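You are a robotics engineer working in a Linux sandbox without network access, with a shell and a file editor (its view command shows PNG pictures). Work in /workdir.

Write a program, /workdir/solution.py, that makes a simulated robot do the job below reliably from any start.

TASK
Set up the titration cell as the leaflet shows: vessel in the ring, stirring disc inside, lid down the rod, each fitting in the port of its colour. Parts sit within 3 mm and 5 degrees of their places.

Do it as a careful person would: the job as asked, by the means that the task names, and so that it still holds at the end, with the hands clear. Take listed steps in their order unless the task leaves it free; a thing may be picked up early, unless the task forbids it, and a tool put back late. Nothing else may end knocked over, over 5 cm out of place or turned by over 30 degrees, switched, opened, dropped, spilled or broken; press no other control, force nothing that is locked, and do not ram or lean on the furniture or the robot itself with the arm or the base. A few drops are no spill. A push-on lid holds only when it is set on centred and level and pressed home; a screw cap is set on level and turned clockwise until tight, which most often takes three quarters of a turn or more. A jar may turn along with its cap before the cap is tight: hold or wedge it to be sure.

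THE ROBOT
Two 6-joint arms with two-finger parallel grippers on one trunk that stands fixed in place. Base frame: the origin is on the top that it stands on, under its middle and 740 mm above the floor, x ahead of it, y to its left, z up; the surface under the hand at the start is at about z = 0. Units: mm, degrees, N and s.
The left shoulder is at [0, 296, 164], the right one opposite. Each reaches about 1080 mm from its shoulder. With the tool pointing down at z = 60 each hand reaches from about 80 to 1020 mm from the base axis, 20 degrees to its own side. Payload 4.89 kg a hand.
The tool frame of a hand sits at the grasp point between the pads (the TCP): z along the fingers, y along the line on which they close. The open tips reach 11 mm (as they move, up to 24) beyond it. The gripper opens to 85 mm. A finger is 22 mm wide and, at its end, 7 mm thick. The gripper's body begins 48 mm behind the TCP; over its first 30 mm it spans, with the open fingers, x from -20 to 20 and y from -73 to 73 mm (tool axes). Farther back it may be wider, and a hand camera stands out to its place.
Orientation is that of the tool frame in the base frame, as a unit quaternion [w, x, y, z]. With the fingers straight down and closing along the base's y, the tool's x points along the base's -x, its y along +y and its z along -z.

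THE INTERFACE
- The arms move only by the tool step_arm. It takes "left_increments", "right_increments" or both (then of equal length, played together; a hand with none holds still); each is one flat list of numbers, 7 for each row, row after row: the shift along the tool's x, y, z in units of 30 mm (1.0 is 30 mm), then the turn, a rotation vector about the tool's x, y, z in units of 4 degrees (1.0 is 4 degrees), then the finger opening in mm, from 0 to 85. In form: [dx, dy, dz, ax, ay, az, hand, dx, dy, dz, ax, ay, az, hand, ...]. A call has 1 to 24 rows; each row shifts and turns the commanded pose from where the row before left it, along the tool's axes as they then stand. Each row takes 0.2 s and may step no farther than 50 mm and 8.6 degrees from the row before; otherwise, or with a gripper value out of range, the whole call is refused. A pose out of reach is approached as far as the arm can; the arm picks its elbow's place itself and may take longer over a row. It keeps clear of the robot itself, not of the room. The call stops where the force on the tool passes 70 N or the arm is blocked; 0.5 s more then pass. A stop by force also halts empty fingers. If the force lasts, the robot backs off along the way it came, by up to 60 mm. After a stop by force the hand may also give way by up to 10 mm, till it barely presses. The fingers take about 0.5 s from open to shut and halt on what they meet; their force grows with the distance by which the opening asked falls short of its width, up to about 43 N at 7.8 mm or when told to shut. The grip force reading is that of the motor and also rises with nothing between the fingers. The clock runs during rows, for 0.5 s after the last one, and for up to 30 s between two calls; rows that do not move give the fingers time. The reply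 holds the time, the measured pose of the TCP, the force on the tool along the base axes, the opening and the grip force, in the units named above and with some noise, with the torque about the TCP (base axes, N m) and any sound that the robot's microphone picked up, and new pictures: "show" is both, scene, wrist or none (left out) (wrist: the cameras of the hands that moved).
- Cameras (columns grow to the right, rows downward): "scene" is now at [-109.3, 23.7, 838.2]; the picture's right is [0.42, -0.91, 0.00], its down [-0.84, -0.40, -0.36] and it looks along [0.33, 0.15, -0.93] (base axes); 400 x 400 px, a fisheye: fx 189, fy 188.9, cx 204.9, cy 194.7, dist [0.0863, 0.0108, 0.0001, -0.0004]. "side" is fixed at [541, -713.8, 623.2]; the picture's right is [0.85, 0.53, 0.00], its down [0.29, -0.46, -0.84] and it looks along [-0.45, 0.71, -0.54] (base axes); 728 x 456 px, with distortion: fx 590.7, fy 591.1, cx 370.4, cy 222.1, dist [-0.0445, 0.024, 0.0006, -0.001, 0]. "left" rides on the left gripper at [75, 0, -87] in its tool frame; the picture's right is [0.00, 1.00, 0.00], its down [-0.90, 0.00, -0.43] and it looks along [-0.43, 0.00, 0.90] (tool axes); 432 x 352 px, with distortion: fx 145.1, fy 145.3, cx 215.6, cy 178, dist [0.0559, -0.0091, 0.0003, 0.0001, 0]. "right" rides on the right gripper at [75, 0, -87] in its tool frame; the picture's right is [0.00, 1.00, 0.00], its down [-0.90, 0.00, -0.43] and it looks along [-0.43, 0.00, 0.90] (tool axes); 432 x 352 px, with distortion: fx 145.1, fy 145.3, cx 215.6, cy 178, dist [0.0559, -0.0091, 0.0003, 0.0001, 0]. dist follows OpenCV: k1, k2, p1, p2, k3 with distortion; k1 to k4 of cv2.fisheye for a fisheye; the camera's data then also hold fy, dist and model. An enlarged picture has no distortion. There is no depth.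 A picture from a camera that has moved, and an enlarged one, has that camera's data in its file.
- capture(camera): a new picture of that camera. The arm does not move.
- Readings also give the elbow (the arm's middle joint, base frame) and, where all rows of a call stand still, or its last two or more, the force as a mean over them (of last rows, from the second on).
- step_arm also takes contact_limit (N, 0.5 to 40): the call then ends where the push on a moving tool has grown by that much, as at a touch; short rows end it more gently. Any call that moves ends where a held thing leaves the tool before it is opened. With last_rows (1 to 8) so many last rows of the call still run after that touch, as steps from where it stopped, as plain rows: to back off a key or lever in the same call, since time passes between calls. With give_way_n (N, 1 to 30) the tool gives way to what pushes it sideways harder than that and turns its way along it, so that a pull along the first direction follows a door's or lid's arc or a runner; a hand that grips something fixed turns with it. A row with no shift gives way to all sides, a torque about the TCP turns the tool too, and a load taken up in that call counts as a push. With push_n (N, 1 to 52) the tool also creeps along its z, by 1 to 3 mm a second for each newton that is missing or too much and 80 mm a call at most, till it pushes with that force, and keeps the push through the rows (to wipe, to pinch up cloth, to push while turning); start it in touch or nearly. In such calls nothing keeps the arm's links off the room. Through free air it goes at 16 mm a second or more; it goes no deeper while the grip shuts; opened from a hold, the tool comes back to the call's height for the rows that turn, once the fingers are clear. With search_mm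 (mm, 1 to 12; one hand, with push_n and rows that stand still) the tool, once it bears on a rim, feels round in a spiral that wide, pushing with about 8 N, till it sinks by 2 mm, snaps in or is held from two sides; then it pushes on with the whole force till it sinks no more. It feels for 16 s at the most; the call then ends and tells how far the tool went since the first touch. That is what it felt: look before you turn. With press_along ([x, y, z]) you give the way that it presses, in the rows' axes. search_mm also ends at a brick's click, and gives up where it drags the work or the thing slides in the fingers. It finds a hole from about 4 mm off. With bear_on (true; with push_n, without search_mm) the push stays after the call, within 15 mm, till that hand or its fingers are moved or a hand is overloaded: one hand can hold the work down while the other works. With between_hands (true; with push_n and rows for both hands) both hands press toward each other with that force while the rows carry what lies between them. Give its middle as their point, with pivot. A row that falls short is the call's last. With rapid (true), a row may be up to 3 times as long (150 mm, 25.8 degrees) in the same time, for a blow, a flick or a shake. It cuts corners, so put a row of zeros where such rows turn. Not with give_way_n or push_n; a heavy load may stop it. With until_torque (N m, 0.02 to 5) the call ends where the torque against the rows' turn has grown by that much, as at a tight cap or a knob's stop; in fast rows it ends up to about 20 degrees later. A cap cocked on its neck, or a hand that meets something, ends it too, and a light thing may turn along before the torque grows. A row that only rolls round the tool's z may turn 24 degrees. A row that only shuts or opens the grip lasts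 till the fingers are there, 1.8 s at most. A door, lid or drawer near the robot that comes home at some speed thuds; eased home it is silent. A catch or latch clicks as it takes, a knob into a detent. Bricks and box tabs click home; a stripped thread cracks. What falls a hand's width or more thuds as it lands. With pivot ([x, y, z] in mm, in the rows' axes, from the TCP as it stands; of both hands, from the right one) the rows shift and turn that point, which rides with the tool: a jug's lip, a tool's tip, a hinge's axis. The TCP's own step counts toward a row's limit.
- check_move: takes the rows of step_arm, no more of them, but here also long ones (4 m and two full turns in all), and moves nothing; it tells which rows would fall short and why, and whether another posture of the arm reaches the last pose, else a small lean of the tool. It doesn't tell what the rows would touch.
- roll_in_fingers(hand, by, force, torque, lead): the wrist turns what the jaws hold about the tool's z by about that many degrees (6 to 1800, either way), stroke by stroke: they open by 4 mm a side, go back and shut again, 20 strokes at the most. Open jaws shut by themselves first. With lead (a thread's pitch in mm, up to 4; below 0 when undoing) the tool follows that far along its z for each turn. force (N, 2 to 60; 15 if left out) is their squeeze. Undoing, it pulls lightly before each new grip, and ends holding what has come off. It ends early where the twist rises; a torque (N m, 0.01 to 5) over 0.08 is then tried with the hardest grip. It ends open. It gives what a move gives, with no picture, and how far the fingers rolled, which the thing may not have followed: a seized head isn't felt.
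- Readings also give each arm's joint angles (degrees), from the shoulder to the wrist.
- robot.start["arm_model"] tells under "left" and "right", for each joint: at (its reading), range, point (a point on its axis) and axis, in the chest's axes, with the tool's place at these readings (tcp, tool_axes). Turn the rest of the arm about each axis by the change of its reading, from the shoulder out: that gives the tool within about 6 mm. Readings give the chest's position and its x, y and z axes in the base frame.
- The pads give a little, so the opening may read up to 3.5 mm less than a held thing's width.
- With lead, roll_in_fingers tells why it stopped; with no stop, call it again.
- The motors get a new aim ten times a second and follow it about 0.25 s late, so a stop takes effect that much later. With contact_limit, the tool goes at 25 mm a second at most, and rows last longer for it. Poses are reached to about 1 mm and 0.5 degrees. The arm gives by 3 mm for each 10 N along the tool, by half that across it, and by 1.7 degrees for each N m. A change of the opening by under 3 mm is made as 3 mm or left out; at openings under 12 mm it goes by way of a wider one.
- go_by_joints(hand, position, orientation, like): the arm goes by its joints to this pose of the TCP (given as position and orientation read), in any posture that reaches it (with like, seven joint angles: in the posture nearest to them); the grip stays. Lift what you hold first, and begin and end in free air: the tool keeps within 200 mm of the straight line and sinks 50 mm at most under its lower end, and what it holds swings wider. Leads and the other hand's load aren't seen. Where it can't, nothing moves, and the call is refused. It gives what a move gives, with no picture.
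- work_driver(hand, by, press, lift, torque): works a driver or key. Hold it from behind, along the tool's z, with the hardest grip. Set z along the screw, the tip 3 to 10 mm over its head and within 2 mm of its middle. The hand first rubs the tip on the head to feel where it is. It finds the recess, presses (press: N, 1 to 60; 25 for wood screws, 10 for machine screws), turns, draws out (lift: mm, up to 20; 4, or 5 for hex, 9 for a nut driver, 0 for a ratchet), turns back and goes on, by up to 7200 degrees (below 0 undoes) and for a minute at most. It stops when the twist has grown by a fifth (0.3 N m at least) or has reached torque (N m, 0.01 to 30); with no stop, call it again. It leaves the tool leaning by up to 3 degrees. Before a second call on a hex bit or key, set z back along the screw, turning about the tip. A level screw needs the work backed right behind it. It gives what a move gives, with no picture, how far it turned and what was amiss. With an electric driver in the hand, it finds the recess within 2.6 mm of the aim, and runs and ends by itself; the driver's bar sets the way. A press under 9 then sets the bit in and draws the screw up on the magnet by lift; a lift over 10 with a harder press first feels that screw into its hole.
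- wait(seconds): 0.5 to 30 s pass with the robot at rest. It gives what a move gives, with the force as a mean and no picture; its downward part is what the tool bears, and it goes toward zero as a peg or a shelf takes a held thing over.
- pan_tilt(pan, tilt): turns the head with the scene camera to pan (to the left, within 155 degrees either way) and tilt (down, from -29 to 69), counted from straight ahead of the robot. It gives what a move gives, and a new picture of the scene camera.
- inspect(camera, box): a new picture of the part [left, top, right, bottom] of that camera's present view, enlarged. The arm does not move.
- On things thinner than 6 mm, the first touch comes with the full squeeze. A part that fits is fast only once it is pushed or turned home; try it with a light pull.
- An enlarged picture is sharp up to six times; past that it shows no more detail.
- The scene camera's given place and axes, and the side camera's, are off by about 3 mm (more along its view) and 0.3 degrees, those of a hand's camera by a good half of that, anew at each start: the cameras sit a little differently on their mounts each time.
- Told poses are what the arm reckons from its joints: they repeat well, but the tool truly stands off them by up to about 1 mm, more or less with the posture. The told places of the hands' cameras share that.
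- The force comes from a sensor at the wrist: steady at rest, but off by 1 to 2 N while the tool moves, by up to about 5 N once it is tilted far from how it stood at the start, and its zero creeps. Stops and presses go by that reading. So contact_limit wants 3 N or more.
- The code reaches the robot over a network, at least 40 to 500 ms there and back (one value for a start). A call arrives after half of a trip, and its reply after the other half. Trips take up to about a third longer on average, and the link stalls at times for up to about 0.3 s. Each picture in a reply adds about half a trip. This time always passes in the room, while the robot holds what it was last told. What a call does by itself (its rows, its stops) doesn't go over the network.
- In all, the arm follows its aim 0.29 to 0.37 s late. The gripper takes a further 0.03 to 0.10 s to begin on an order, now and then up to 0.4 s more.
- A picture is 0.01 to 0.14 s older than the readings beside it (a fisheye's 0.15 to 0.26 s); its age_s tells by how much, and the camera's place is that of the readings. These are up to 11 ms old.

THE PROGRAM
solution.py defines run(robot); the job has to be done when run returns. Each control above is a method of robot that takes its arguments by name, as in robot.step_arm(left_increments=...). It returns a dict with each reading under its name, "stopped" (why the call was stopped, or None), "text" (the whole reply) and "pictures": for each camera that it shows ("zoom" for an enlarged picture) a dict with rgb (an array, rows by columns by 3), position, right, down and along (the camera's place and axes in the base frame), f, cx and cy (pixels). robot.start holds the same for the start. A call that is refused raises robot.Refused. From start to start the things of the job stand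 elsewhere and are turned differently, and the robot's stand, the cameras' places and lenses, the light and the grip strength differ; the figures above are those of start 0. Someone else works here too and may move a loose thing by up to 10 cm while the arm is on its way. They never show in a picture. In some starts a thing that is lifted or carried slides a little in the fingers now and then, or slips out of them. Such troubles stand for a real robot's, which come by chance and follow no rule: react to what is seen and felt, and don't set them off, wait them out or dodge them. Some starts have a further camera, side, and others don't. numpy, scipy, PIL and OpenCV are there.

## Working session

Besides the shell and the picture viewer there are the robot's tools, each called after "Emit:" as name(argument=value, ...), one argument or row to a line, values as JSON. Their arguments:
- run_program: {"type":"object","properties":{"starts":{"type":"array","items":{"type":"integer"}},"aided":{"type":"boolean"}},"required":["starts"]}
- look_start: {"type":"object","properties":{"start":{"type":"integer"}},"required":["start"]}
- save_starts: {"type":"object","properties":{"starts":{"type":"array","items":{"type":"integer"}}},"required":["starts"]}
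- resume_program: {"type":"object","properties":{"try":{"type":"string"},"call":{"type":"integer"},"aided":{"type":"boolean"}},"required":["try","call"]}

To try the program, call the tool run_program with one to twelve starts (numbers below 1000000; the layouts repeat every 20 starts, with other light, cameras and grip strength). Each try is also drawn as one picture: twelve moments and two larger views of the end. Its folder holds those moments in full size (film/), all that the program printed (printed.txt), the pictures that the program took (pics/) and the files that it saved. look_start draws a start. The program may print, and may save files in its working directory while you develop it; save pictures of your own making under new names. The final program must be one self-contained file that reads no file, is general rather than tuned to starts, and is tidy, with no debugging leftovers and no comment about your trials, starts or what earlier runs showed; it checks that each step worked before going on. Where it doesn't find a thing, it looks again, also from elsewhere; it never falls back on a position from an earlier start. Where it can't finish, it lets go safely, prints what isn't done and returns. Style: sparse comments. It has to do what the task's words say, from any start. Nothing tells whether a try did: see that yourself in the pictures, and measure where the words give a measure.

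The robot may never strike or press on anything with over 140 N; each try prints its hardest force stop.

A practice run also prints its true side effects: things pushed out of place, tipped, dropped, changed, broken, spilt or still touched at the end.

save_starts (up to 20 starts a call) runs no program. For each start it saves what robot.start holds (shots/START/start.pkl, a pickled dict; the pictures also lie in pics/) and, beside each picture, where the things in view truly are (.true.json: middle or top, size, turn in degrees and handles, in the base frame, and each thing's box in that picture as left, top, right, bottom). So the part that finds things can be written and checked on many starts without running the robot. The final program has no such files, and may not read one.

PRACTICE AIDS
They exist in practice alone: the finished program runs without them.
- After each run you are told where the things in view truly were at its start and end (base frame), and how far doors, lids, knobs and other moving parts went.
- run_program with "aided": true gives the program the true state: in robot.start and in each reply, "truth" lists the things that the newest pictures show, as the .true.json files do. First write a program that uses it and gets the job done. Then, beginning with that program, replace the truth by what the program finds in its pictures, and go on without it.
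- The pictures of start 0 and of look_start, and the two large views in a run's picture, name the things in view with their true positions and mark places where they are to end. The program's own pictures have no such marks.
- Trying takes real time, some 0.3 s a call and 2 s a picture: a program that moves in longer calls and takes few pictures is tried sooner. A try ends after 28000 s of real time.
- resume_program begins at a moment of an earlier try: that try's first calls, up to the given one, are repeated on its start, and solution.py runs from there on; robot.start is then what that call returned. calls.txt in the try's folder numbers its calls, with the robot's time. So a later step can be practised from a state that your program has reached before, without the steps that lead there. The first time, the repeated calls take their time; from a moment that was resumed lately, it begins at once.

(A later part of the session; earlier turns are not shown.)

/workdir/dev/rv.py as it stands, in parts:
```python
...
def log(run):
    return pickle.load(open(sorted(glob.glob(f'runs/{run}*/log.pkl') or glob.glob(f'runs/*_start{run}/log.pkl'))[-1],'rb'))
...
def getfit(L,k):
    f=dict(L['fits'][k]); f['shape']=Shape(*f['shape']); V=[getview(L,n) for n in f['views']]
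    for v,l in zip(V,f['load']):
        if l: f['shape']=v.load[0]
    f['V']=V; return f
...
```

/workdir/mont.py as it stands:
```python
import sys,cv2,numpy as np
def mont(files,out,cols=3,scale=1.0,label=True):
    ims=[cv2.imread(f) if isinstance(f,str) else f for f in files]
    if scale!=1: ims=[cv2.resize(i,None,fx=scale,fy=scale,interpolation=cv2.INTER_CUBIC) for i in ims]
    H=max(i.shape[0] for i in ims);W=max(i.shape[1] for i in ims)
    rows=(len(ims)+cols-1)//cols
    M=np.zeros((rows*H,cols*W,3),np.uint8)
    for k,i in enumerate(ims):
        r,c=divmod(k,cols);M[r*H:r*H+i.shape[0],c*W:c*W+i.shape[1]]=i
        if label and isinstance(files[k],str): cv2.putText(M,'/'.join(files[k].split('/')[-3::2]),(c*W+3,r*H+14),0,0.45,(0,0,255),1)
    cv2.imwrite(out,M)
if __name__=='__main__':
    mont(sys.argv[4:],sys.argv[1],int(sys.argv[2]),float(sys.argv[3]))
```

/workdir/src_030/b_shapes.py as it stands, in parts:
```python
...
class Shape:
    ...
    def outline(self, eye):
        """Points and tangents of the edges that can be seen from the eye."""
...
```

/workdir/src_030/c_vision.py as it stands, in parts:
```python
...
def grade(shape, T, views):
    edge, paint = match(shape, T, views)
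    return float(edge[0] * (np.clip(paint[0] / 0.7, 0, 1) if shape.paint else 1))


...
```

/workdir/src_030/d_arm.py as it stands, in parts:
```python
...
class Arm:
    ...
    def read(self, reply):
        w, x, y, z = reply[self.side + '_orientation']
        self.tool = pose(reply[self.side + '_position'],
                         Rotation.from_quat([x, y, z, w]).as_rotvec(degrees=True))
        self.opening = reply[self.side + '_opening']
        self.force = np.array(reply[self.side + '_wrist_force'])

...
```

```bash
cd /workdir && cat src/c_vision.py
```

```text
# ------------------------------------------------------------------ vision

HUES = {'red': (4, 16), 'yellow': (42, 14), 'green': (128, 30), 'teal': (187, 16),
        'blue': (221, 12), 'tray': (207, 22)}


def camera_pose(picture):
    axes = np.array([picture[k] for k in ('right', 'down', 'along')], float)
    return pose(picture['position'], turn_of(axes.T))


class View:
    """An undistorted picture, with its camera and the hand and load in front of it."""

    def __init__(self, picture, arm):
        self.told = camera_pose(picture)
        self.camera = self.told @ arm.correction
        self.f = picture['f']
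        self.centre = np.array([picture['cx'], picture['cy']])
        self.rgb = cv2.GaussianBlur(picture['rgb'].astype(np.float32), (0, 0), 0.8)
        self.white, self.tool, self.opening = arm.white, arm.tool, arm.opening
        self.load = (arm.part.shaded, arm.tool @ arm.held) if arm.part else None
        self.maps = {}

    def project(self, points):
        c = apply(inv(self.camera), points)
        return c[..., :2] / np.maximum(c[..., 2:], 1.0) * self.f + self.centre

    def inside(self, uv, margin=3):
        rows, columns = self.rgb.shape[:2]
        return ((uv > margin) & (uv < (columns - 1 - margin, rows - 1 - margin))).all(-1)

    def normals(self, points, tangents):
        t = unit(self.project(points + 0.05 * tangents) - self.project(points))
        return np.stack([t[..., 1], -t[..., 0]], -1)

    def scale(self, point):
        return self.f / max(apply(inv(self.camera), point)[2], 1.0)

    def sample(self, name, uv, blur=0):
        blur = int(round(blur))
        if (name, blur) not in self.maps:
            image = self.maps.get((name, 0))
            if image is None:
                image = self.maps[name, 0] = self.make_map(name).astype(np.float32)
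            if blur:
                self.maps[name, blur] = cv2.GaussianBlur(image, (0, 0), blur)
        return cv2.remap(self.maps[name, blur], uv.astype(np.float32), None, cv2.INTER_LINEAR)

    def make_map(self, name):
        if name == 'rgb':
            return self.rgb
        if name == 'edge':
            gx, gy = (cv2.Sobel(self.rgb, -1, i, 1 - i, scale=0.125) for i in (1, 0))
            xx, yy, xy = (gx * gx).sum(2), (gy * gy).sum(2), (gx * gy).sum(2)
            floor = 6 * np.median(xx + yy) + 3
            return np.dstack([xx - yy, 2 * xy]) / (xx + yy + floor)[..., None]
        rgb = self.rgb / self.white
        if name == 'light':
            return rgb.min(2) / np.percentile(rgb.max(2), 90)
        r, g, b = rgb.transpose(2, 0, 1)
        level = rgb.max(2) + 30
        if name == 'glass':
            return np.clip(((g - 0.45 * r - 0.55 * b) / level - 0.008) / 0.025, 0, 1)
        u, v = r - (g + b) / 2, (g - b) * 0.866
        chroma = np.hypot(u, v) / level
        hue, width = HUES[name]
        off = np.abs(wrap(np.degrees(np.arctan2(v, u)) - hue))
        return np.clip(2 * (1 - off / width) + 0.5, 0, 1) * np.clip((chroma - 0.04) / 0.11, 0, 1)

    def past_hand(self, points):
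        """Which points the hand does not hide."""
        back = inv(self.tool)
        start = apply(back, self.camera[:3, 3])
        way = apply(back, points) - start
        low, high = hand_boxes(self.opening)[:-1].transpose(1, 0, 2)
        a, b = ((side - start) / (way[:, None] + 1e-9) for side in (low, high))
        enter, leave = np.minimum(a, b).max(2), np.maximum(a, b).min(2)
        return ~((enter < leave) & (leave > 0) & (enter < 0.99)).any(1)

    def outline(self, shape, T):
        """The points and tangents of the shape's edges that this view should show."""
        points, tangents = shape.outline(apply(inv(T), self.camera[:3, 3]))
        points, tangents = apply(T, points), tangents @ T[:3, :3].T
        keep = self.past_hand(points)
        if self.load and self.load[0] is not shape:
            back = inv(self.load[1])
            keep &= ~self.load[0].hides(apply(back, points), apply(back, self.camera[:3, 3]))
        return points[keep], tangents[keep]

    def edge_support(self, uv, normals, blur):
        e = self.sample('edge', uv, blur)
        nx, ny = normals[..., 0], normals[..., 1]
        return e[..., 0] * (nx * nx - ny * ny) + e[..., 1] * 2 * nx * ny

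    def nearest_edges(self, uv, normals, reach):
        """Distance along each normal to the best edge, and how far to trust it."""
        t = np.arange(-2 * reach - 1, 2 * reach + 1.1, 0.5)
        profile = self.sample('rgb', uv[:, None] + t[:, None] * normals[:, None])
        slope = norm(profile[:, 2:] - profile[:, :-2], axis=2)
        a, b, c = slope[:, :-2], slope[:, 1:-1], slope[:, 2:]
        merit = np.sqrt(b) * ((b >= a) & (b >= c)) * np.exp(-0.5 * (t[2:-2] / reach) ** 2)
        k, i = np.arange(len(uv)), merit.argmax(1)
        a, b, c = a[k, i], b[k, i], c[k, i]
        offset = t[i + 2] + np.clip(0.25 * (a - c) / np.minimum(a - 2 * b + c, -1e-6), -0.5, 0.5)
        trust = self.edge_support((uv + offset[:, None] * normals)[None], normals, 0)[0]
        return offset, np.clip(trust, 0, 1) ** 2 * (merit[k, i] > 0) * self.inside(uv, 2 * reach + 2)


def match(shape, T, views, turns=None, shifts=None, blur=0.0):
    """How well outline and paint agree with the views, for T moved in each of the given ways."""
    if turns is None:
        turns, shifts = np.eye(3)[None], np.zeros((1, 3))
    edge, count, paint = 0.0, 1e-6, 0.0
    for view in views:
        pixels = blur * view.scale(T[:3, 3])
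        points, tangents = view.outline(shape, T)
        if len(points):
            moved = points @ turns.transpose(0, 2, 1) + shifts[:, None]
            normals = view.normals(points, tangents)
            edge = edge + view.edge_support(view.project(moved), normals, pixels).sum(1)
            count += len(points)
        for colour, spots, weight in shape.paint:
            moved = apply(T, spots) @ turns.transpose(0, 2, 1) + shifts[:, None]
            paint = paint + weight * view.sample(colour, view.project(moved), pixels / 2).mean(1)
    zero = np.zeros(len(shifts))
    return zero + edge / max(count, 0.25 * len(shape.edges) * len(views)), zero + paint / len(views)


def motions(frame, deltas):
    """Shifts and turns (rows of six) along and about the axes of a frame, as rigid motions."""
    axes, pivot = frame[:3, :3], frame[:3, 3]
    turns = Rotation.from_rotvec(deltas[:, 3:] @ axes.T, degrees=True).as_matrix()
    return turns, pivot + deltas[:, :3] @ axes.T - turns @ pivot


def moved_by(T, frame, delta):
    return frame @ pose(delta[:3], delta[3:]) @ inv(frame) @ T


def search(shape, T, views, frame, spread, count=400, rounds=7):
    """Cross-entropy search for the best match around T."""
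    random = np.random.default_rng(0)
    spread = np.array(spread, float)
    total, root = np.zeros(6), np.diag(spread)
    for _ in range(rounds):
        steps = random.standard_normal((count, 6)) @ root
        steps[0] = 0
        sigma = steps.std(0)
        blur = np.clip(0.3 * sigma[:3].max(), 0.2, 2.0)
        edge, paint = match(shape, T, views, *motions(frame, steps), blur=blur)
        far = (((total + steps) / (spread + 1e-6)) ** 2).sum(1)
        best = steps[np.argsort(-(edge * (1 + blur) + 0.5 * paint - 0.002 * far))[:count // 25]]
        step = (best.mean(0) + best[0]) / 2
        T, total = moved_by(T, frame, step), total + step
        root = np.linalg.qr(np.vstack([(best - step) / np.sqrt(len(best)), 0.3 * root]), mode='r')
    return T


def refine(shape, T, views, frame, spread, start=None, mount=None):
    """Least-squares fit of the outline to the edges; with mount, of the camera's seat too."""
    prior = np.r_[np.array(spread, float), np.zeros(6) if mount is None else mount] + 1e-4
    total = np.zeros(12)
    if start is not None:
        gone = inv(frame) @ T @ inv(start) @ frame
        total[:6] = np.r_[gone[:3, 3], turn_of(gone)]
    wide = [] if mount is None else [9, 9, 7, 7, 5, 5, 4]
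    for reach in wide + [3, 3, 2, 2, 1.5, 1.5, 1.2, 1.2]:
        H, g = np.diag(prior ** -2), -total / prior ** 2
        for view in views:
            points, tangents = view.outline(shape, T)
            if not len(points):
                continue
            uv, normals = view.project(points), view.normals(points, tangents)
            offset, weight = view.nearest_edges(uv, normals, reach)
            weight = weight / (1 + (2 * offset / reach) ** 2)
            c = apply(inv(view.camera), points)
            pull = np.c_[normals, -(normals * c[:, :2]).sum(1) / c[:, 2]] * view.f / c[:, 2:]
            along = pull @ view.camera[:3, :3].T @ frame[:3, :3]
            arm = apply(inv(frame), points)
            J = np.c_[along, np.radians(np.cross(arm, along)), -pull, -np.radians(np.cross(c, pull))]
            H += J.T @ (J * weight[:, None])
            g += J.T @ (offset * weight)
        step = np.linalg.solve(H, g)
        T, total = moved_by(T, frame, step[:6]), total + step
        if mount is not None:
            for view in views:
                view.camera = view.camera @ pose(step[6:9], step[9:])
    return T


def fit(shape, T, views, spread, frame=None):
    """The best pose near T and its grade. The spread is in the frame's axes."""
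    if frame is None:
        frame = pose(apply(T, shape.middle))
    found = search(shape, T, views, frame, spread)
    found = refine(shape, found, views, frame, spread, start=T)
    return found, grade(shape, found, views)


def grade(shape, T, views):
    edge, paint = match(shape, T, views)
    return float(edge[0] * (np.clip(paint[0] / 0.7, 0, 1) if shape.paint else 1))


def candidates(shape, rests, views, allowed, keep=6):
    """The best matches anywhere on the table, for a thing in one of its resting poses."""
    steps = np.arange(-24, 24, 3.0)
    shifts = np.array([(x, y, 0) for x in steps for y in steps])
    turns = np.tile(np.eye(3), (len(shifts), 1, 1))
    tiles = np.array([(x, y, 0) for x in range(60, 680, 48) for y in range(-640, 660, 48)], float)
    found = []
    for rest in rests:
        colour, spots, _ = shape.paint[0]
        key = apply(rest, spots[0]) + tiles[:, None] + shifts
        pixels = [view.project(key) for view in views]
        shown = np.array([view.inside(uv) for view, uv in zip(views, pixels)]).mean(2) > 0.3
        for i in np.flatnonzero(shown.sum(0) >= min(2, len(views))):
            seen = [(view, uv[i:i + 1]) for view, uv, ok in zip(views, pixels, shown[:, i]) if ok]
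            if np.mean([v.sample(colour, uv, 1) for v, uv in seen], 0).max() < 0.45:
                continue
            T = pose(tiles[i]) @ rest
            edge, paint = match(shape, T, [view for view, _ in seen], turns, shifts, blur=1.5)
            value = (np.maximum(edge, 0) + 0.1) * paint * allowed(apply(T, shape.middle) + shifts)
            found.append((value.max(), pose(shifts[value.argmax()]) @ T))
    chosen = []
    for value, T in sorted(found, key=lambda f: -f[0]):
        near = sum(norm(apply(T, shape.middle) - apply(U, shape.middle)) < 25 for U in chosen)
        if value > 0 and near < 2 and len(chosen) < keep:
            chosen.append(T)
    return chosen


def bright_spots(views, height, spared):
    """Places lighter than their surroundings, but for so many sixteenths of these; best first."""
    places = grid(np.arange(60, 600, 2.5), np.arange(-600, 600, 2.5), height)
    steps = circle(8, 0, 16)[:, :2].round().astype(int)
    total = count = 0
    for view in views:
        uv = view.project(places)
        light, shown = view.sample('light', uv, 1), view.inside(uv, 16)
        around = np.sort([np.roll(light, step, (0, 1)) for step in steps], 0)[-1 - spared]
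        total, count = total + shown * np.tanh(3 * (light / (around + 0.01) - 1)), count + shown
    score = cv2.GaussianBlur(total / np.maximum(count, 2), (0, 0), 1.5)
    score, places = score[12:-12, 12:-12], places[12:-12, 12:-12]
    peaks = (score > 0.2) & (score == cv2.dilate(score, np.ones((15, 15))))
    return places[peaks][np.argsort(-score[peaks])]


def on_tray(place, reach, step, views, margin=0):
    """Points on the tray's top round a place, with so much bare tray about each."""
    steps = np.arange(-reach, reach + 1, step)
    points = grid(place[0] + steps, place[1] + steps, TRAY_TOP).reshape(-1, 3)
    about = points[:, None] + np.vstack([circle(margin, 0, 12), circle(margin / 2, 0, 6)])
    seen = np.max([view.sample('tray', view.project(about), 1) for view in views], 0)
    return points[seen.min(1) > 0.35]


def best_fit(shape, guesses, views, spread):
    return max((fit(shape, T, views, spread) for T in guesses), key=lambda found: found[1])


def showing(views, point):
    return [view for view in views if view.inside(view.project(point), 12)] or views


def best_heading(shape, T, views):
    headings = np.c_[np.zeros((180, 5)), np.arange(-180, 180, 2)]
    edge, paint = match(shape, T, views, *motions(pose(T[:3, 3]), headings), blur=0.7)
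    return moved_by(T, pose(T[:3, 3]), headings[np.argmax(edge + 0.25 * paint)])
```

```bash
cd /workdir && cat src/d_arm.py dev/hook.py dev/rv.py dev/sum.py dev/ed.py dev/t9.py dev/t10.py
```

```text
# -------------------------------------------------------------------- arms

DOWN = pitch(180)
ROLL_LIMIT = 160
YIELD_PER_NEWTON = 0.3
LENS_PLACE = (75, 0, -87)
WRIST_ASIDE = 133
FAR_SHOULDER = (30, -340)   # where the parked right arm is in the left one's way
BLIND_SWING = 12    # how far outward an arm may turn without knowing what stands by its foot
FINEST = 4          # pixels to the mm; the models are not finer than that


def clearance(tool, opening, points):
    """The least distance between the hand and the points."""
    low, high = hand_boxes(opening).transpose(1, 0, 2)
    local = apply(inv(tool), points)[:, None]
    outside = np.maximum(low - local, local - high)
    return (norm(np.maximum(outside, 0), axis=2) + np.minimum(outside.max(2), 0)).min(initial=99)


def lowest_of_hand(tool, opening):
    return tool[2, 3] + (hand_boxes(opening) * tool[2, :3]).min(1).sum(1).min()


class Arm:
    """An arm with its gripper and camera. aim is the pose commanded, tool the one measured.

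    While it holds a part, held is that part's pose in the tool frame.
    """

    def __init__(self, robot, side):
        self.robot, self.side = robot, side
        self.sign = 1 if side == 'left' else -1
        self.foot = np.array(robot.start['arm_model'][side]['point'][0][:2])
        self.read(robot.start)
        self.aim, self.grip = self.tool, 85.0
        self.lens = robot.start['pictures'][side]
        self.mount = inv(self.tool) @ camera_pose(self.lens)
        self.correction, self.white = np.eye(4), np.ones(3, np.float32)
        self.offsets, self.swing_limit = [], BLIND_SWING
        self.part = self.held = None

    def read(self, reply):
        w, x, y, z = reply[self.side + '_orientation']
        self.tool = pose(reply[self.side + '_position'],
                         Rotation.from_quat([x, y, z, w]).as_rotvec(degrees=True))
        self.opening = reply[self.side + '_opening']
        self.force = np.array(reply[self.side + '_wrist_force'])

    def wrist_offset(self, T):
        return apply(T, (0, 0, -242))[:2] - self.foot

    def swing_at(self, T):
        """How far the arm is turned outward on its foot with the tool at T."""
        x, y = self.wrist_offset(T)
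        aside = np.arcsin(min(1, WRIST_ASIDE / np.hypot(x, y)))
        return np.degrees(self.sign * np.arctan2(y, x) + aside)

    def roll_at(self, T):
        """The last joint's angle with the tool at T."""
        axis = np.cross(T[:3, 2], spin(self.sign * self.swing_at(T))[:3, 1])
        return np.degrees(np.arctan2(-self.sign * axis @ T[:3, 1], -axis @ T[:3, 0]))

    def mind(self, points):
        """Limits the swing so that the shoulder, which juts out inward, stays off the points."""
        x, y = (points[:, :2] - self.foot).T
        girth = np.sqrt(80 ** 2 - np.clip(164 - points[:, 2], 0, 80) ** 2)
        away = np.maximum(np.hypot(x, y), 81)
        limits = 90 + np.degrees(self.sign * np.arctan2(y, x) - np.arcsin(girth / away))
        in_sweep = (girth > 0) & (away < np.hypot(220, girth))
        self.swing_limit = max(BLIND_SWING, limits[in_sweep].min(initial=90) - 2)

    def eased(self, T):
        """T, shifted as far as it takes to keep off both shoulders and within the swing's limit."""
        apart = T[:2, 3] - np.multiply(FAR_SHOULDER, (1, self.sign))
        T = pose((*unit(apart) * max(0, 250 - norm(apart)), 0)) @ T
        inward = -self.sign * spin(self.sign * self.swing_limit)[:2, 1]
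        offset = self.wrist_offset(T)
        wrist = offset + inward * max(0, WRIST_ASIDE - inward @ offset)
        return pose((*wrist * max(1, 220 / norm(wrist)) - offset, 0)) @ T

    def upright(self, place, roll):
        """Fingers down at about this place, with the last joint at about this angle."""
        T = self.eased(pose(place) @ DOWN)
        return T @ spin(self.sign * (self.roll_at(T) - roll))

    def path(self, start, goal, pace, turn_pace=8.3):
        """Poses along a straight line, rolling the way round that the last joint allows."""
        shift = goal[:3, 3] - start[:3, 3]
        swing = unit(np.cross(start[:3, 2], goal[:3, 2])) * angle_between(start[:3, 2], goal[:3, 2])

        def on_the_way(share, twist):
            T = pose(turn=share * swing) @ start @ spin(share * twist)
            T[:3, 3] = start[:3, 3] + share * shift
            return T

        unrolled = on_the_way(1, 0)
        twist = heading_of(inv(unrolled) @ goal)
        roll = self.roll_at(start)
        roll += wrap(self.roll_at(unrolled) - roll) - self.sign * twist
        if abs(roll) > 180:
            twist += 360 * self.sign * np.sign(roll)
        count = 1 + int(max(norm(shift) / pace, np.hypot(twist, norm(swing)) / turn_pace))
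        return [on_the_way(i / count, twist) for i in range(count + 1)]

    def rows(self, start, goal, *paces):
        poses = self.path(start, goal, *paces)
        steps = [inv(a) @ b for a, b in zip(poses, poses[1:])]
        return [[*step[:3, 3] / 30, *turn_of(step) / 4, self.grip] for step in steps]

    def increments(self, rows):
        return {self.side + '_increments': [float(value) for row in rows for value in row]}

    def play(self, rows, **options):
        for first in range(0, len(rows), 24):
            reply = self.robot.step_arm(**self.increments(rows[first:first + 24]), **options)
            self.read(reply)
            if reply['stopped']:
                break
        return reply['stopped']

    def rest(self, count):
        return [[0] * 6 + [self.grip]] * count

    def reaches(self, *poses):
        path = (self.aim,) + poses
        rows = [row for a, b in zip(path, path[1:]) for row in self.rows(a, b, 200, 60)]
        return 'every row is in reach' in self.robot.check_move(**self.increments(rows))['text']

    def go(self, goal, pace=40, touch=None):
        """Moves to the goal. With touch (N) it stops at a contact, and tells whether it did."""
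        options = {'contact_limit': touch} if touch else {}
        for _ in range(2):
            stopped = self.play(self.rows(self.aim, goal, pace) + self.rest(1), **options)
            miss = inv(goal) @ self.tool
            arrived = not stopped and norm(miss[:3, 3]) < 4 and norm(turn_of(miss)) < 3
            loaded = not stopped and norm(self.force) > 6
            if loaded:
                self.aim = goal
            else:
                self.aim = goal @ pose(0.3 * miss[:3, 3], 0.3 * turn_of(miss)) if arrived else self.tool
            self.check_load()
            if arrived or (touch and (stopped or loaded)):
                return not arrived
            if stopped or loaded:
                break
        raise Trouble(f'the {self.side} arm did not get where it was going')

    def press(self, force, search=None):
        """Pushes straight down, feeling round for a hole if asked to, and eases off again."""
        options = {'search_mm': search} if search else {}
        self.play(self.rest(5), push_n=force, press_along=(-self.tool[2, :3]).tolist(), **options)
        self.aim = self.tool
        if not search:
            self.aim = rise(-YIELD_PER_NEWTON * force) @ self.tool
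            self.go(self.tool)
        self.check_load()

        self.grip = float(opening)
        self.play(self.rest(2))

    def take(self, part, T):
        self.set_grip(part.width + 5)
        held = inv(self.tool) @ T
        held[1, 3] = 0
        self.set_grip(0)
        if abs(self.opening - part.width + 0.7) > 3:
            self.set_grip(part.gape)
            raise Trouble('the fingers did not close on it')
        self.part, self.held = part, held

    def release(self, opening):
        self.part = self.held = None
        self.set_grip(opening)

    def check_load(self):
        if self.part and self.opening < self.part.width - 5:
            self.release(self.part.gape)
            raise Trouble('it slipped out of the fingers')

    def lowest(self, T):
        """The height of the lowest point of hand and load with the tool at T."""
        low = lowest_of_hand(T, 0)
        return min(low, apply(T @ self.held, self.part.shape.skin)[:, 2].min()) if self.part else low

    def picture(self, points):
        """An enlarged picture that shows these points."""
        lens = self.lens
        c = apply(inv(self.tool @ self.mount), points)
        rays = np.clip(c / np.maximum(c[:, 2:], 1.0), -1.5, 1.5)
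        rays[:, 2] = 1
        matrix = np.array([[lens['f'], 0, lens['cx']], [0, lens['f'], lens['cy']], [0, 0, 1]])
        uv = cv2.projectPoints(rays, np.zeros(3), np.zeros(3), matrix, lens['dist'])[0][:, 0]
        size = np.array(lens['rgb'].shape[1::-1])
        zoom = min(6, FINEST * c[:, 2].mean() / lens['f'])
        margin = np.maximum(10, (size / zoom - np.ptp(uv, axis=0)) / 2)
        low = np.clip(uv.min(0) - margin, 0, size - 40)
        high = np.clip(uv.max(0) + margin, low + 40, size)
        box = [int(value) for value in (*low, *high)]
        picture = self.robot.inspect(camera=self.side, box=box)['pictures']['zoom']
        # The told places of camera and tool differ by a steady offset; the tool's counts.
        self.offsets.append(picture['position'] - apply(self.tool, LENS_PLACE))
        return dict(picture, position=picture['position'] - np.median(self.offsets, 0))

    def view(self, shape, T):
        return View(self.picture(apply(T, shape.skin)), self)




# ---- development logging (not part of the final program)
import pickle as _pickle, sys as _sys, time as _time, traceback as _tb
np.set_printoptions(precision=1, suppress=True, linewidth=170)
_LOG = {'views': [], 'fits': []}
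_STATE = {'truth': {}, 'time': 0, 'n': 0, 'calls': 0}
def _vec(T): return np.r_[T[:3, 3], turn_of(T)]
def _say(*a): print(f"[{_STATE['calls']:3d} {_STATE['time']:5.0f}]", *a)
_view_init = View.__init__
def _init(self, picture, arm):
    _view_init(self, picture, arm)
    self.raw = picture['rgb']; self.n = len(_LOG['views'])
    _LOG['views'].append(dict(picture={k: v for k, v in picture.items() if k != 'rgb'}, png=cv2.imencode('.png', picture['rgb'])[1],
        correction=arm.correction, white=arm.white, tool=arm.tool, opening=arm.opening, part=arm.part and arm.part.name, held=arm.held,
        side=arm.side, caller=[f.name for f in _tb.extract_stack()[-6:-1]], call=_STATE['calls']))
View.__init__ = _init
_fit = fit
def fit(shape, T, views, spread, frame=None):
    F, g = _fit(shape, T, views, spread, frame)
    who = _sys._getframe(1)
    while who.f_code.co_name.startswith('<') or who.f_code.co_name == 'best_fit': who = who.f_back
    name = who.f_code.co_name
    _LOG['fits'].append(dict(who=name, shape=(shape.walls, shape.rings, shape.paint, shape.middle, shape.hiders), T0=T, T=F, g=g, spread=spread, frame=frame,
        views=[v.n for v in views], cameras=[v.camera for v in views], load=[bool(v.load and v.load[0] is shape) for v in views]))
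    d = inv(frame) @ F @ inv(T) @ frame if frame is not None else None
    if name not in ('scan', 'cell_guesses', 'calibrate', 'offset_from_seat') and not (name == 'locate' and shape is DISC.shaded):
        _say(f"  fit#{len(_LOG['fits'])-1} {name} v{[v.n for v in views]} g{g:.2f}", 'at', F[:3, 3], f'tilt {tilt_of(F):.1f} hd {heading_of(F):.1f}', 'moved',
             _vec(d) if d is not None else apply(F, shape.middle) - apply(T, shape.middle))
    return F, g
def _wrap(cls, name, show):
    old = getattr(cls, name)
    def new(self, *a, **k):
        t = _time.process_time()
        r = old(self, *a, **k)
        s = show(self, r, *a, **k)
        if s is not None: _say(name, s, f'({_time.process_time()-t:.1f}s)')
        return r
    setattr(cls, name, new)
_wrap(Job, 'calibrate', lambda s, r, arm: f'{arm.side} {_vec(arm.correction).round(2).tolist()} cell {_vec(s.cell)}')
_wrap(Job, 'scan', lambda s, r, part, views, fallen: f'{part.name} {fallen} ' + ' '.join(f"{T[:3,3]} g{([f['g'] for f in _LOG['fits'] if f['T'] is T]+[0])[0]:.2f}" for T in r))
_wrap(Job, 'locate', lambda s, r, part: f'{part.name} {_vec(s.sightings[part][0])} g{max(f["g"] for f in _LOG["fits"] if f["views"] == [v.n for v in r[1]]):.2f} #{len(_LOG["fits"])-1}')
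_wrap(Job, 'plan_grasp', lambda s, r, arm, part, tray: f'{part.name} tray {len(tray)} bite {part.bite(inv(r) @ s.sightings[part][0])} tool {r[:3,3]} tilt {angle_between(r[:3,2],-UP):.0f} lean {angle_between(r[:3,2],-s.sightings[part][0][:3,2]):.0f} roll {arm.roll_at(r):.0f} swing {arm.swing_at(r):.0f}/{arm.swing_limit:.0f}')
_wrap(Job, 'lower', lambda s, r, arm, part, goal: f'{part.name} left {r:.1f} xy {arm.tool[:2,3]-goal[:2,3]} F {_STATE.get(arm.side)}')
_wrap(Job, 'offset_from_seat', lambda s, r, arm, part: f'{part.name} {None if r is None else _vec(r)} g{max(f["g"] for f in _LOG["fits"][-7:] if f["who"] == "offset_from_seat"):.2f} #{len(_LOG["fits"])-1}')
_wrap(Arm, 'take', lambda s, r, part, T: f'{part.name} opening {s.opening} held {_vec(s.held)}')
_wrap(Arm, 'play', lambda s, r, rows, **k: f'{r[:70].replace("the force on the tool changed by as much","TOUCH")} {({a: b for a, b in k.items() if a != "press_along"})} at {s.tool[:3,3]} F {_STATE.get(s.side)}' if r else None)
_wrap(Job, 'free_spot', lambda s, r, arm: str(r))
_wrap(Arm, 'release', lambda s, r, o: f'{o} -> {s.opening}')
_wrap(Arm, 'reaches', lambda s, r, *p: None if r else _STATE['text'][:200].replace('\n', ' '))
_wrap(Arm, '__init__', lambda s, r, *a: _STATE.setdefault('arms', []).append(s))
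class _Spy:
    def __init__(self, robot): self._robot = robot; self.start = robot.start; self.Refused = robot.Refused
    def __getattr__(self, name):
        def call(**k):
            if _STATE['time'] > 1300 + _STATE.setdefault('t0', self.start.get('time', 0)): raise SystemError('dev time limit')
            r = getattr(self._robot, name)(**k)
            _STATE['calls'] += 1; _STATE['time'] = r.get('time', _STATE['time']); _STATE['text'] = r.get('text')
            for side in ('left', 'right'):
                if side + '_wrist_force' in r: _STATE[side] = r[side + '_wrist_force']
            for line in (r.get('text') or '').split('\n'):
                if line.startswith(('sound', 'heard')): _say('SOUND', line)
                if 'out of reach' in line and name == 'step_arm': _say('SHORT', line[:170])
            t = r.get('truth')
            if t:
                for x in (t['things'] if isinstance(t, dict) else t):
                    c = np.array(x['centre'], float); tag = 'base'
                    for arm in _STATE.get('arms', []):
                        if arm.part and arm.part.name in x['name'] and arm.side + '_position' in r:
                            w, i, j, k_ = r[arm.side + '_orientation']
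                            c = Rotation.from_quat([i, j, k_, w]).inv().apply(c - r[arm.side + '_position']); tag = 'HAND'
                        elif arm.part and arm.part.name in x['name']: tag = None
                    if tag is None: continue
                    old = _STATE['truth'].get(x['name'])
                    if old is None or old[2] != tag or norm(old[0] - c) > 1.6 or abs(old[1] - x['tilt']) > 1.5:
                        if old is not None: _say('      truth', x['name'], tag, c, x['yaw'], x['tilt'])
                        _STATE['truth'][x['name']] = (c, x['tilt'], tag)
            return r
        return call
_run = run
def run(robot):
    try: _run(_Spy(robot))
    except SystemError as e: print(e)
    finally:
        _pickle.dump(_LOG, open('log.pkl', 'wb'))
        print('views', len(_LOG['views']), 'cpu', round(_time.process_time()))
"""Replay helpers: rv.py RUN fit-numbers... draws overlays"""
import sys,pickle,glob,types; sys.path.insert(0,'.')
from mont import mont
import numpy as np, cv2
np.set_printoptions(precision=2, suppress=True, linewidth=170)
exec(''.join(open(f).read() for f in sorted(glob.glob('src/*.py'))))
BY={p.name:p for p in PARTS}
def vec(T): return np.r_[T[:3,3],turn_of(T)]
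def log(run):
    return pickle.load(open(sorted(glob.glob(f'runs/{run}*/log.pkl') or glob.glob(f'runs/*_start{run}/log.pkl'))[-1],'rb'))
def getview(L,n):
    d=L['views'][n]; pic=dict(d['picture']); pic['rgb']=cv2.imdecode(d['png'],1)
    arm=types.SimpleNamespace(correction=d['correction'],white=d['white'],tool=d['tool'],opening=d['opening'],part=BY.get(d['part']),held=d['held'])
    v=View(pic,arm); v.raw=pic['rgb']; v.d=d; return v
def getfit(L,k):
    f=dict(L['fits'][k]); f['shape']=Shape(*f['shape']); V=[getview(L,n) for n in f['views']]
    for v,l in zip(V,f['load']):
        if l: f['shape']=v.load[0]
    f['V']=V; return f
def overlay(v,items,s=1.5,crop=None,text=None):
    im=cv2.resize(v.raw[...,::-1],None,fx=s,fy=s,interpolation=cv2.INTER_CUBIC); U=[]
    for shape,T in items:
        P,_=v.outline(shape,T)
        for u in (v.project(P)+.5)*s-.5: cv2.circle(im,(int(round(u[0])),int(round(u[1]))),1,(255,0,255),-1); U.append(u)
    if crop and len(U):
        U=np.array(U); c=(U.min(0)+U.max(0))/2; im=cv2.getRectSubPix(im,(crop,crop),tuple(c))
    if text: cv2.putText(im,text,(4,16),0,.55,(0,0,255),2)
    return im
if __name__=='__main__':
    ims=[]
    for a in sys.argv[1:]:
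        run,ks=a.split(':'); L=log(run)
        for k in ks.split(','):
            if k[0]=='v': ims.append(overlay(getview(L,int(k[1:])),[],1.2,text=f'{run} {k}')); continue
            f=getfit(L,int(k))
            for v,n in list(zip(f['V'],f['views']))[-2:]: ims.append(overlay(v,[(f['shape'],f['T'])],1.2,text=f"{run} #{k} v{n} {f['who']} {f['g']:.2f}"))
    mont(ims,'v/a.png',min(4,len(ims)) if len(ims)!=6 else 3)
"""sum.py RUN...: short account of runs"""
import sys,glob,re
for a in sys.argv[1:]:
  for d in sorted(glob.glob(f'runs/{a}*')):
    print('==',d)
    for l in open(d+'/printed.txt'):
        l=l.rstrip()
        if not l.startswith('[') or 'SOUND' in l: print('  !!',l[:200])
        elif ' offset_from_seat ' in l or ' lower ' in l: print('  ',re.sub(r' \(\d.*s\)$','',l)[:150])
def sub(f,a,b):
    s=open(f).read(); assert s.count(a)==1,(f,a,s.count(a)); open(f,'w').write(s.replace(a,b))
def between(f,a,b,new):
    s=open(f).read(); assert s.count(a)==1,(f,a); i=s.index(a); j=s.index(b,i+len(a)); open(f,'w').write(s[:i]+new+s[j:])
A,B,C,D,J,H='src/a_head.py','src/b_shapes.py','src/c_vision.py','src/d_arm.py','src/e_job.py','dev/hook.py'
exec(open('dev/rv.py').read().split("if __name__")[0])
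for run in sys.argv[1:]:
    L=log(run)
    for n,d in enumerate(L['views']):
        M=inv(d['tool'])@camera_pose(d['picture'])
        print(n,d['side'],d['call'],'/'.join(d['caller'][-3:]),M[:3,3],'tool',d['tool'][:3,3],round(heading_of(d['tool']@DOWN)),d['picture'].get('age_s'))
exec(open('dev/rv.py').read().split("if __name__")[0])
L=log(sys.argv[1])
for k,f in enumerate(L['fits']):
    if len(sys.argv)<3 or f['who'] in sys.argv[2:]: print(k,f['who'],f['views'],round(f['g'],2),f['T'][:3,3],round(heading_of(f['T'])),round(tilt_of(f['T'])))
```

```bash
cd /workdir && awk '{ if ($0 ~ /^\[ ?1[0-9][0-9] / || $0 !~ /^\[/ || $0 ~ /^\[2[0-2][0-9] /) print }' runs/030_start14/printed.txt | cut -c1-200; python dev/t10.py 030_start14 cell_guesses find_cell | head -80
```

```text
[100   156] locate stirring disc [257.  238.8   9.5   0.    0.    0. ] g0.93 #191 (3.5s)
[101   156] plan_grasp stirring disc tray 1229 bite 6.5 tool [257.  238.8  35.3] tilt 0 lean 0 roll -17 swing -13/88 (2.0s)
[105   170]   fit#192 pick v[31] g0.87 at [256.8 239.1   8.9] tilt 0.3 hd -0.0 moved [-0.2  0.3 -0.7]
[105   170]   fit#193 pick v[29, 30, 31] g0.91 at [256.8 239.1   8.7] tilt 0.0 hd 0.0 moved [-0.2  0.2 -0.8]
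[108   176] take stirring disc opening 21.3 held [ -0.1   0.   25.9  46.6 173.9   0.2] (0.0s)
[109   178]       truth stirring disc HAND [-0.4 -0.4 22.4] 104.0 0
[112   181]   fit#194 sight_load v[32] g0.63 at [256.9 239.6 175.4] tilt 0.0 hd 0.0 moved [-0.1 -0.  -0.2  0.   0.   0. ]
[112   181]   fit#195 sight_load v[32] g0.64 at [257.1 239.5 175.1] tilt 0.0 hd -0.0 moved [ 0.1 -0.  -0.5  0.   0.  -0. ]
[112   181]   fit#196 sight_load v[32] g0.66 at [257.4 239.2 174.4] tilt 0.0 hd -0.0 moved [ 0.5 -0.  -1.2  0.   0.  -0. ]
[116   185]   fit#197 find_cell v[33, 34] g0.80 at [182.7  -4.8  -0. ] tilt 0.0 hd -172.0 moved [ 0.1  0.1 -0. ]
[120   190]   fit#198 sight_load v[35] g0.60 at [182.5  -4.6 132.3] tilt 0.2 hd -22.3 moved [-0.7 -0.  -0.7  0.   0.   0. ]
[120   190]   fit#199 sight_load v[35] g0.62 at [182.9  -5.2 131.2] tilt 0.1 hd -22.3 moved [-0.1 -0.  -1.8  0.   0.   0. ]
[120   190]   fit#200 sight_load v[35] g0.62 at [182.8  -5.1 131.4] tilt 0.1 hd -22.3 moved [-0.2 -0.  -1.6  0.   0.   0. ]
[121   190]   fit#201 insert v[36] g0.69 at [182.8  -5.   -0. ] tilt 0.0 hd -172.0 moved [ 0.1 -0.1 -0. ]
[121   190]   fit#202 insert v[36] g0.70 at [182.8  -4.9  -0. ] tilt 0.0 hd -172.0 moved [ 0.1 -0.1 -0. ]
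[123   195] lower stirring disc left -0.1 xy [0.4 0.2] F [0.1, -0.1, -0.1] (0.0s)
[124   197]       truth stirring disc base [183.  -5.  55.] 84.0 0
[124   197] release 25.5 -> 25.6 (0.0s)
[131   204]   fit#203 find_cell v[37, 38] g0.75 at [182.8  -4.5   0. ] tilt 0.0 hd -172.0 moved [-0.1  0.5  0. ]
[131   204] offset_from_seat stirring disc [-0.6  0.3  0.1  0.  -0.   0. ] g0.84 #210 (0.6s)
[135   209]   fit#211 locate v[39, 40] g0.89 at [293.2 148.8  26.9] tilt 0.2 hd -106.4 moved [0.7 0.1 0.6]
[135   209] locate lid [ 293.2  148.9   27.1   -0.    -0.  -106.4] g0.89 #211 (0.3s)
[136   209] plan_grasp lid tray 312 bite 17.0 tool [293.2 148.9  39.7] tilt 0 lean 0 roll 11 swing -27/88 (0.2s)
[139   217]   fit#212 pick v[41] g0.89 at [293.3 148.8  27.1] tilt 0.2 hd -106.4 moved [ 0.1 -0.   0.1]
[139   217]   fit#213 pick v[39, 40, 41] g0.89 at [293.2 148.8  27. ] tilt 0.0 hd -106.4 moved [ 0.1 -0.  -0. ]
[142   224] take lid opening 23.9 held [   0.4    0.    13.3  127.  -127.2    0.1] (0.0s)
[143   225]       truth cell lid HAND [44.2 -0.1 18.4] -107.0 0
[146   229]   fit#214 sight_load v[42] g0.84 at [293.  149.  193.7] tilt 0.6 hd -106.4 moved [ 0.1 -0.  -0.3 -0.   0.1  0. ]
[146   229]   fit#215 sight_load v[42] g0.85 at [293.1 149.  193.4] tilt 0.7 hd -106.3 moved [ 0.1 -0.  -0.5  0.   0.3  0. ]
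[146   229]   fit#216 sight_load v[42] g0.85 at [293.1 149.  193.4] tilt 0.7 hd -106.3 moved [ 0.1 -0.  -0.5  0.   0.3  0. ]
[150   233]   fit#217 find_cell v[43, 44] g0.68 at [182.9  -4.7  -0. ] tilt 0.0 hd -171.8 moved [ 0.1 -0.2 -0. ]
[157   245]       truth cell lid HAND [44.7 -0.2 22.3] -169.0 4
[160   247]   fit#226 find_cell v[48, 49] g0.26 at [182.6  -4.5  -0. ] tilt 0.0 hd 79.5 moved [ 0.4  0.3 -0. ]
lid: the stand is not to be found
[186   284]   fit#251 sight_load v[62] g0.67 at [ 429.8 -180.5  315.3] tilt 1.3 hd -90.1 moved [-0.   0.  -1.6 -0.  -1.4 -0. ]
[186   284]   fit#252 sight_load v[62] g0.84 at [ 429.6 -180.5  316.5] tilt 4.1 hd -90.5 moved [-0.1  0.  -0.4 -0.  -4.1 -0.4]
[186   284]   fit#253 sight_load v[62] g0.84 at [ 429.6 -180.5  316.5] tilt 4.1 hd -90.5 moved [-0.1  0.  -0.4 -0.  -4.1 -0.4]
[190   289]   fit#254 find_cell v[63, 64] g0.68 at [182.5  -4.9  -0. ] tilt 0.0 hd -171.7 moved [-0.3 -0.5 -0. ]
[192   291]       truth cell lid HAND [44.8 -0.  22.2] -171.0 0
[194   293]   fit#255 sight_load v[65] g0.86 at [191.8 -69.9 179.6] tilt 0.1 hd -171.5 moved [-0.4  0.   0.3  0.   0.1 -0. ]
[194   293]   fit#256 sight_load v[65] g0.86 at [191.8 -69.9 179.7] tilt 0.2 hd -171.6 moved [-0.4  0.   0.5  0.  -0.1 -0.1]
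[194   293]   fit#257 sight_load v[65] g0.86 at [191.8 -69.9 179.8] tilt 0.3 hd -171.6 moved [-0.4  0.   0.5  0.  -0.1 -0.1]
[198   301]       truth cell lid HAND [44.8 -0.3 18.8] -172.0 4
[198   301] play stopped in row 8 (left hand): TOUCH {'contact_limit': 4} at [192.2 -71.5 148.4] F [-0.9, 0.2, 0.1] (0.0s)
[198   301] lower lid left -3.2 xy [-0.1  0.3] F [-0.9, 0.2, 0.1] (0.0s)
[199   303]       truth cell lid base [185. -26. 133.] -172.0 0
[199   303] release 32 -> 31.9 (0.0s)
[205   309]   fit#258 find_cell v[67, 68] g0.74 at [182.7  -4.8  -0. ] tilt 0.0 hd -172.0 moved [ 0.3  0.1 -0. ]
[205   309] offset_from_seat lid [ 0.2 -0.6 -0.  -0.2  0.3  0.2] g0.91 #260 (0.5s)
[216   332] calibrate right [0.42, -1.81, -2.78, 0.08, -0.19, -0.11] cell [ 182.4   -4.9   -0.    -0.    -0.  -171.8] (0.5s)
[224   340] scan septum plug False [ 220.8 -263.7   73.9] g0.87 (0.4s)
[224   340] scan dosing tip False [ 237.7 -181.4   74. ] g0.78 [ 229.  -221.9   73. ] g0.29 (0.6s)
[224   340] scan platinum electrode False [ 212.5 -305.2   73.7] g0.86 (0.1s)
[224   340] scan drying tube False [ 229.1 -222.3   74.8] g0.80 (0.6s)
[228   346]   fit#284 locate v[77, 78] g0.91 at [ 221.2 -263.4   74.6] tilt 1.0 hd 0.0 moved [0.4 0.3 0.7]
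[228   346] locate septum plug [ 221.3 -263.3   74.6    0.     0.     0. ] g0.91 #284 (2.4s)
[229   346] plan_grasp septum plug tray 490 bite 13.0 tool [ 221.3 -263.3  101.6] tilt 0 lean 0 roll -52 swing -8/29 (0.7s)
The cell is set up.
views 119 cpu 52
0 cell_guesses [0, 1, 2] 0.82 [183.73  -4.23  -1.03] -172 0
1 cell_guesses [0, 1, 2] 0.82 [183.72  -4.23  -1.04] -172 0
2 cell_guesses [0, 1, 2] 0.82 [183.72  -4.23  -1.03] -172 0
3 cell_guesses [0, 1, 2] 0.82 [183.72  -4.23  -1.05] -172 0
4 cell_guesses [0, 1, 2] 0.03 [125.56  31.16  -0.79] -67 0
5 cell_guesses [0, 1, 2] 0.0 [125.31  31.16   1.54] -151 0
6 cell_guesses [0, 1, 2] 0.02 [112.92  -5.43  -2.15] -59 0
7 cell_guesses [0, 1, 2] 0.01 [112.35  -5.33  -3.56] -120 0
30 find_cell [15, 16] 0.87 [182.84  -4.87  -0.  ] -172 0
36 find_cell [19, 20] 0.85 [182.64  -4.79  -0.  ] -172 0
114 find_cell [27, 28] 0.7 [182.58  -4.9   -0.  ] -172 0
197 find_cell [33, 34] 0.8 [182.72  -4.82  -0.  ] -172 0
203 find_cell [37, 38] 0.75 [182.76  -4.46   0.  ] -172 0
217 find_cell [43, 44] 0.68 [182.89  -4.65  -0.  ] -172 0
218 cell_guesses [45, 46, 47] 0.41 [182.24  -4.79   0.17] 78 0
219 cell_guesses [45, 46, 47] 0.41 [182.24  -4.79   0.18] 78 0
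220 cell_guesses [45, 46, 47] 0.38 [182.25  -4.79   0.22] 61 0
221 cell_guesses [45, 46, 47] 0.38 [182.25  -4.79   0.23] 61 0
222 cell_guesses [45, 46, 47] 0.05 [223.54 -68.08  -0.83] 14 0
223 cell_guesses [45, 46, 47] 0.05 [223.45 -68.3   -1.34] 14 0
224 cell_guesses [45, 46, 47] 0.03 [158.9  -64.89   0.69] 10 0
225 cell_guesses [45, 46, 47] 0.03 [158.87 -64.89   1.04] 10 0
226 find_cell [48, 49] 0.26 [182.64  -4.45  -0.  ] 79 0
227 cell_guesses [50, 51, 52, 53] 0.34 [182.15  -4.8    0.15] 19 0
228 cell_guesses [50, 51, 52, 53] 0.34 [182.15  -4.79   0.16] 19 0
229 cell_guesses [50, 51, 52, 53] 0.31 [182.16  -4.81   0.19] 80 0
230 cell_guesses [50, 51, 52, 53] 0.31 [182.15  -4.8    0.22] 80 0
231 cell_guesses [53] 0.16 [  88.03 -278.12    0.38] -84 0
232 cell_guesses [53] 0.16 [  87.7  -277.96    0.29] -86 0
233 cell_guesses [53] 0.16 [  87.61 -278.1    -0.09] -86 0
234 cell_guesses [53] 0.16 [  87.5  -278.02   -0.36] -86 0
235 cell_guesses [54, 55, 56, 57] 0.29 [182.14  -5.     0.73] -19 0
236 cell_guesses [54, 55, 56, 57] 0.29 [182.14  -5.     0.75] -19 0
237 cell_guesses [54, 55, 56, 57] 0.36 [182.09  -5.04   0.62] -172 0
238 cell_guesses [54, 55, 56, 57] 0.36 [182.08  -5.04   0.63] -172 0
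239 cell_guesses [56, 57] 0.06 [  50.28 -248.77    0.95] -87 0
240 cell_guesses [56, 57] 0.06 [  50.17 -248.76    1.54] -87 0
241 cell_guesses [56, 57] 0.06 [ 177.66 -259.25   -0.89] -144 0
242 cell_guesses [56, 57] 0.06 [ 179.31 -258.82   -1.45] -146 0
243 cell_guesses [58, 59, 60, 61] 0.2 [182.18  -5.     0.7 ] -115 0
244 cell_guesses [58, 59, 60, 61] 0.2 [182.2   -5.     0.74] -115 0
245 cell_guesses [58, 59, 60, 61] 0.19 [182.22  -5.06   0.78] -84 0
246 cell_guesses [58, 59, 60, 61] 0.19 [182.25  -5.1    0.82] -85 0
247 cell_guesses [58, 59, 60, 61] 0.03 [183.74  99.05   0.85] -133 0
248 cell_guesses [58, 59, 60, 61] 0.03 [183.85  99.02   1.7 ] -133 0
249 cell_guesses [58, 59, 60] 0.03 [230.82  35.18  -1.67] -115 0
250 cell_guesses [58, 59, 60] 0.03 [230.58  34.87  -3.07] -114 0
254 find_cell [63, 64] 0.68 [182.46  -4.92  -0.  ] -172 0
258 find_cell [67, 68] 0.74 [182.75  -4.83  -0.  ] -172 0
290 find_cell [81, 82] 0.88 [182.42  -4.94   0.  ] -172 0
296 find_cell [85, 86] 0.86 [182.55  -4.85   0.  ] -172 0
299 find_cell [87, 88] 0.86 [182.89  -4.93   0.  ] -172 0
308 find_cell [93, 94] 0.87 [182.84  -4.99   0.  ] -172 0
314 find_cell [97, 98] 0.84 [183.25  -4.78   0.  ] -173 0
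323 find_cell [103, 104] 0.82 [183.27  -4.95   0.  ] -172 0
329 find_cell [107, 108] 0.81 [183.36  -5.44   0.  ] -173 0
338 find_cell [113, 114] 0.82 [183.24  -5.26   0.  ] -173 0
344 find_cell [117, 118] 0.77 [182.84  -5.58   0.  ] -172 0
```

```bash
cd /workdir && python dev/rv.py 030_start14:217,218,226,254 && cat > /tmp/t.py <<'E'
exec(open('dev/rv.py').read().split("if __name__")[0])
L=log('030_start14')
for k in (217,226,254):
    f=getfit(L,k); print(k,[ (round(grade(f['shape'],f['T'],[v]),2), len(v.outline(f['shape'],f['T'])[0]), len(f['shape'].edges)) for v in f['V']])
E
python /tmp/t.py
```

```text
217 [(0.74, 243, 401), (0.1, 35, 401)]
226 [(0.11, 126, 401), (0.38, 42, 401)]
254 [(0.61, 130, 401), (0.76, 109, 401)]
```

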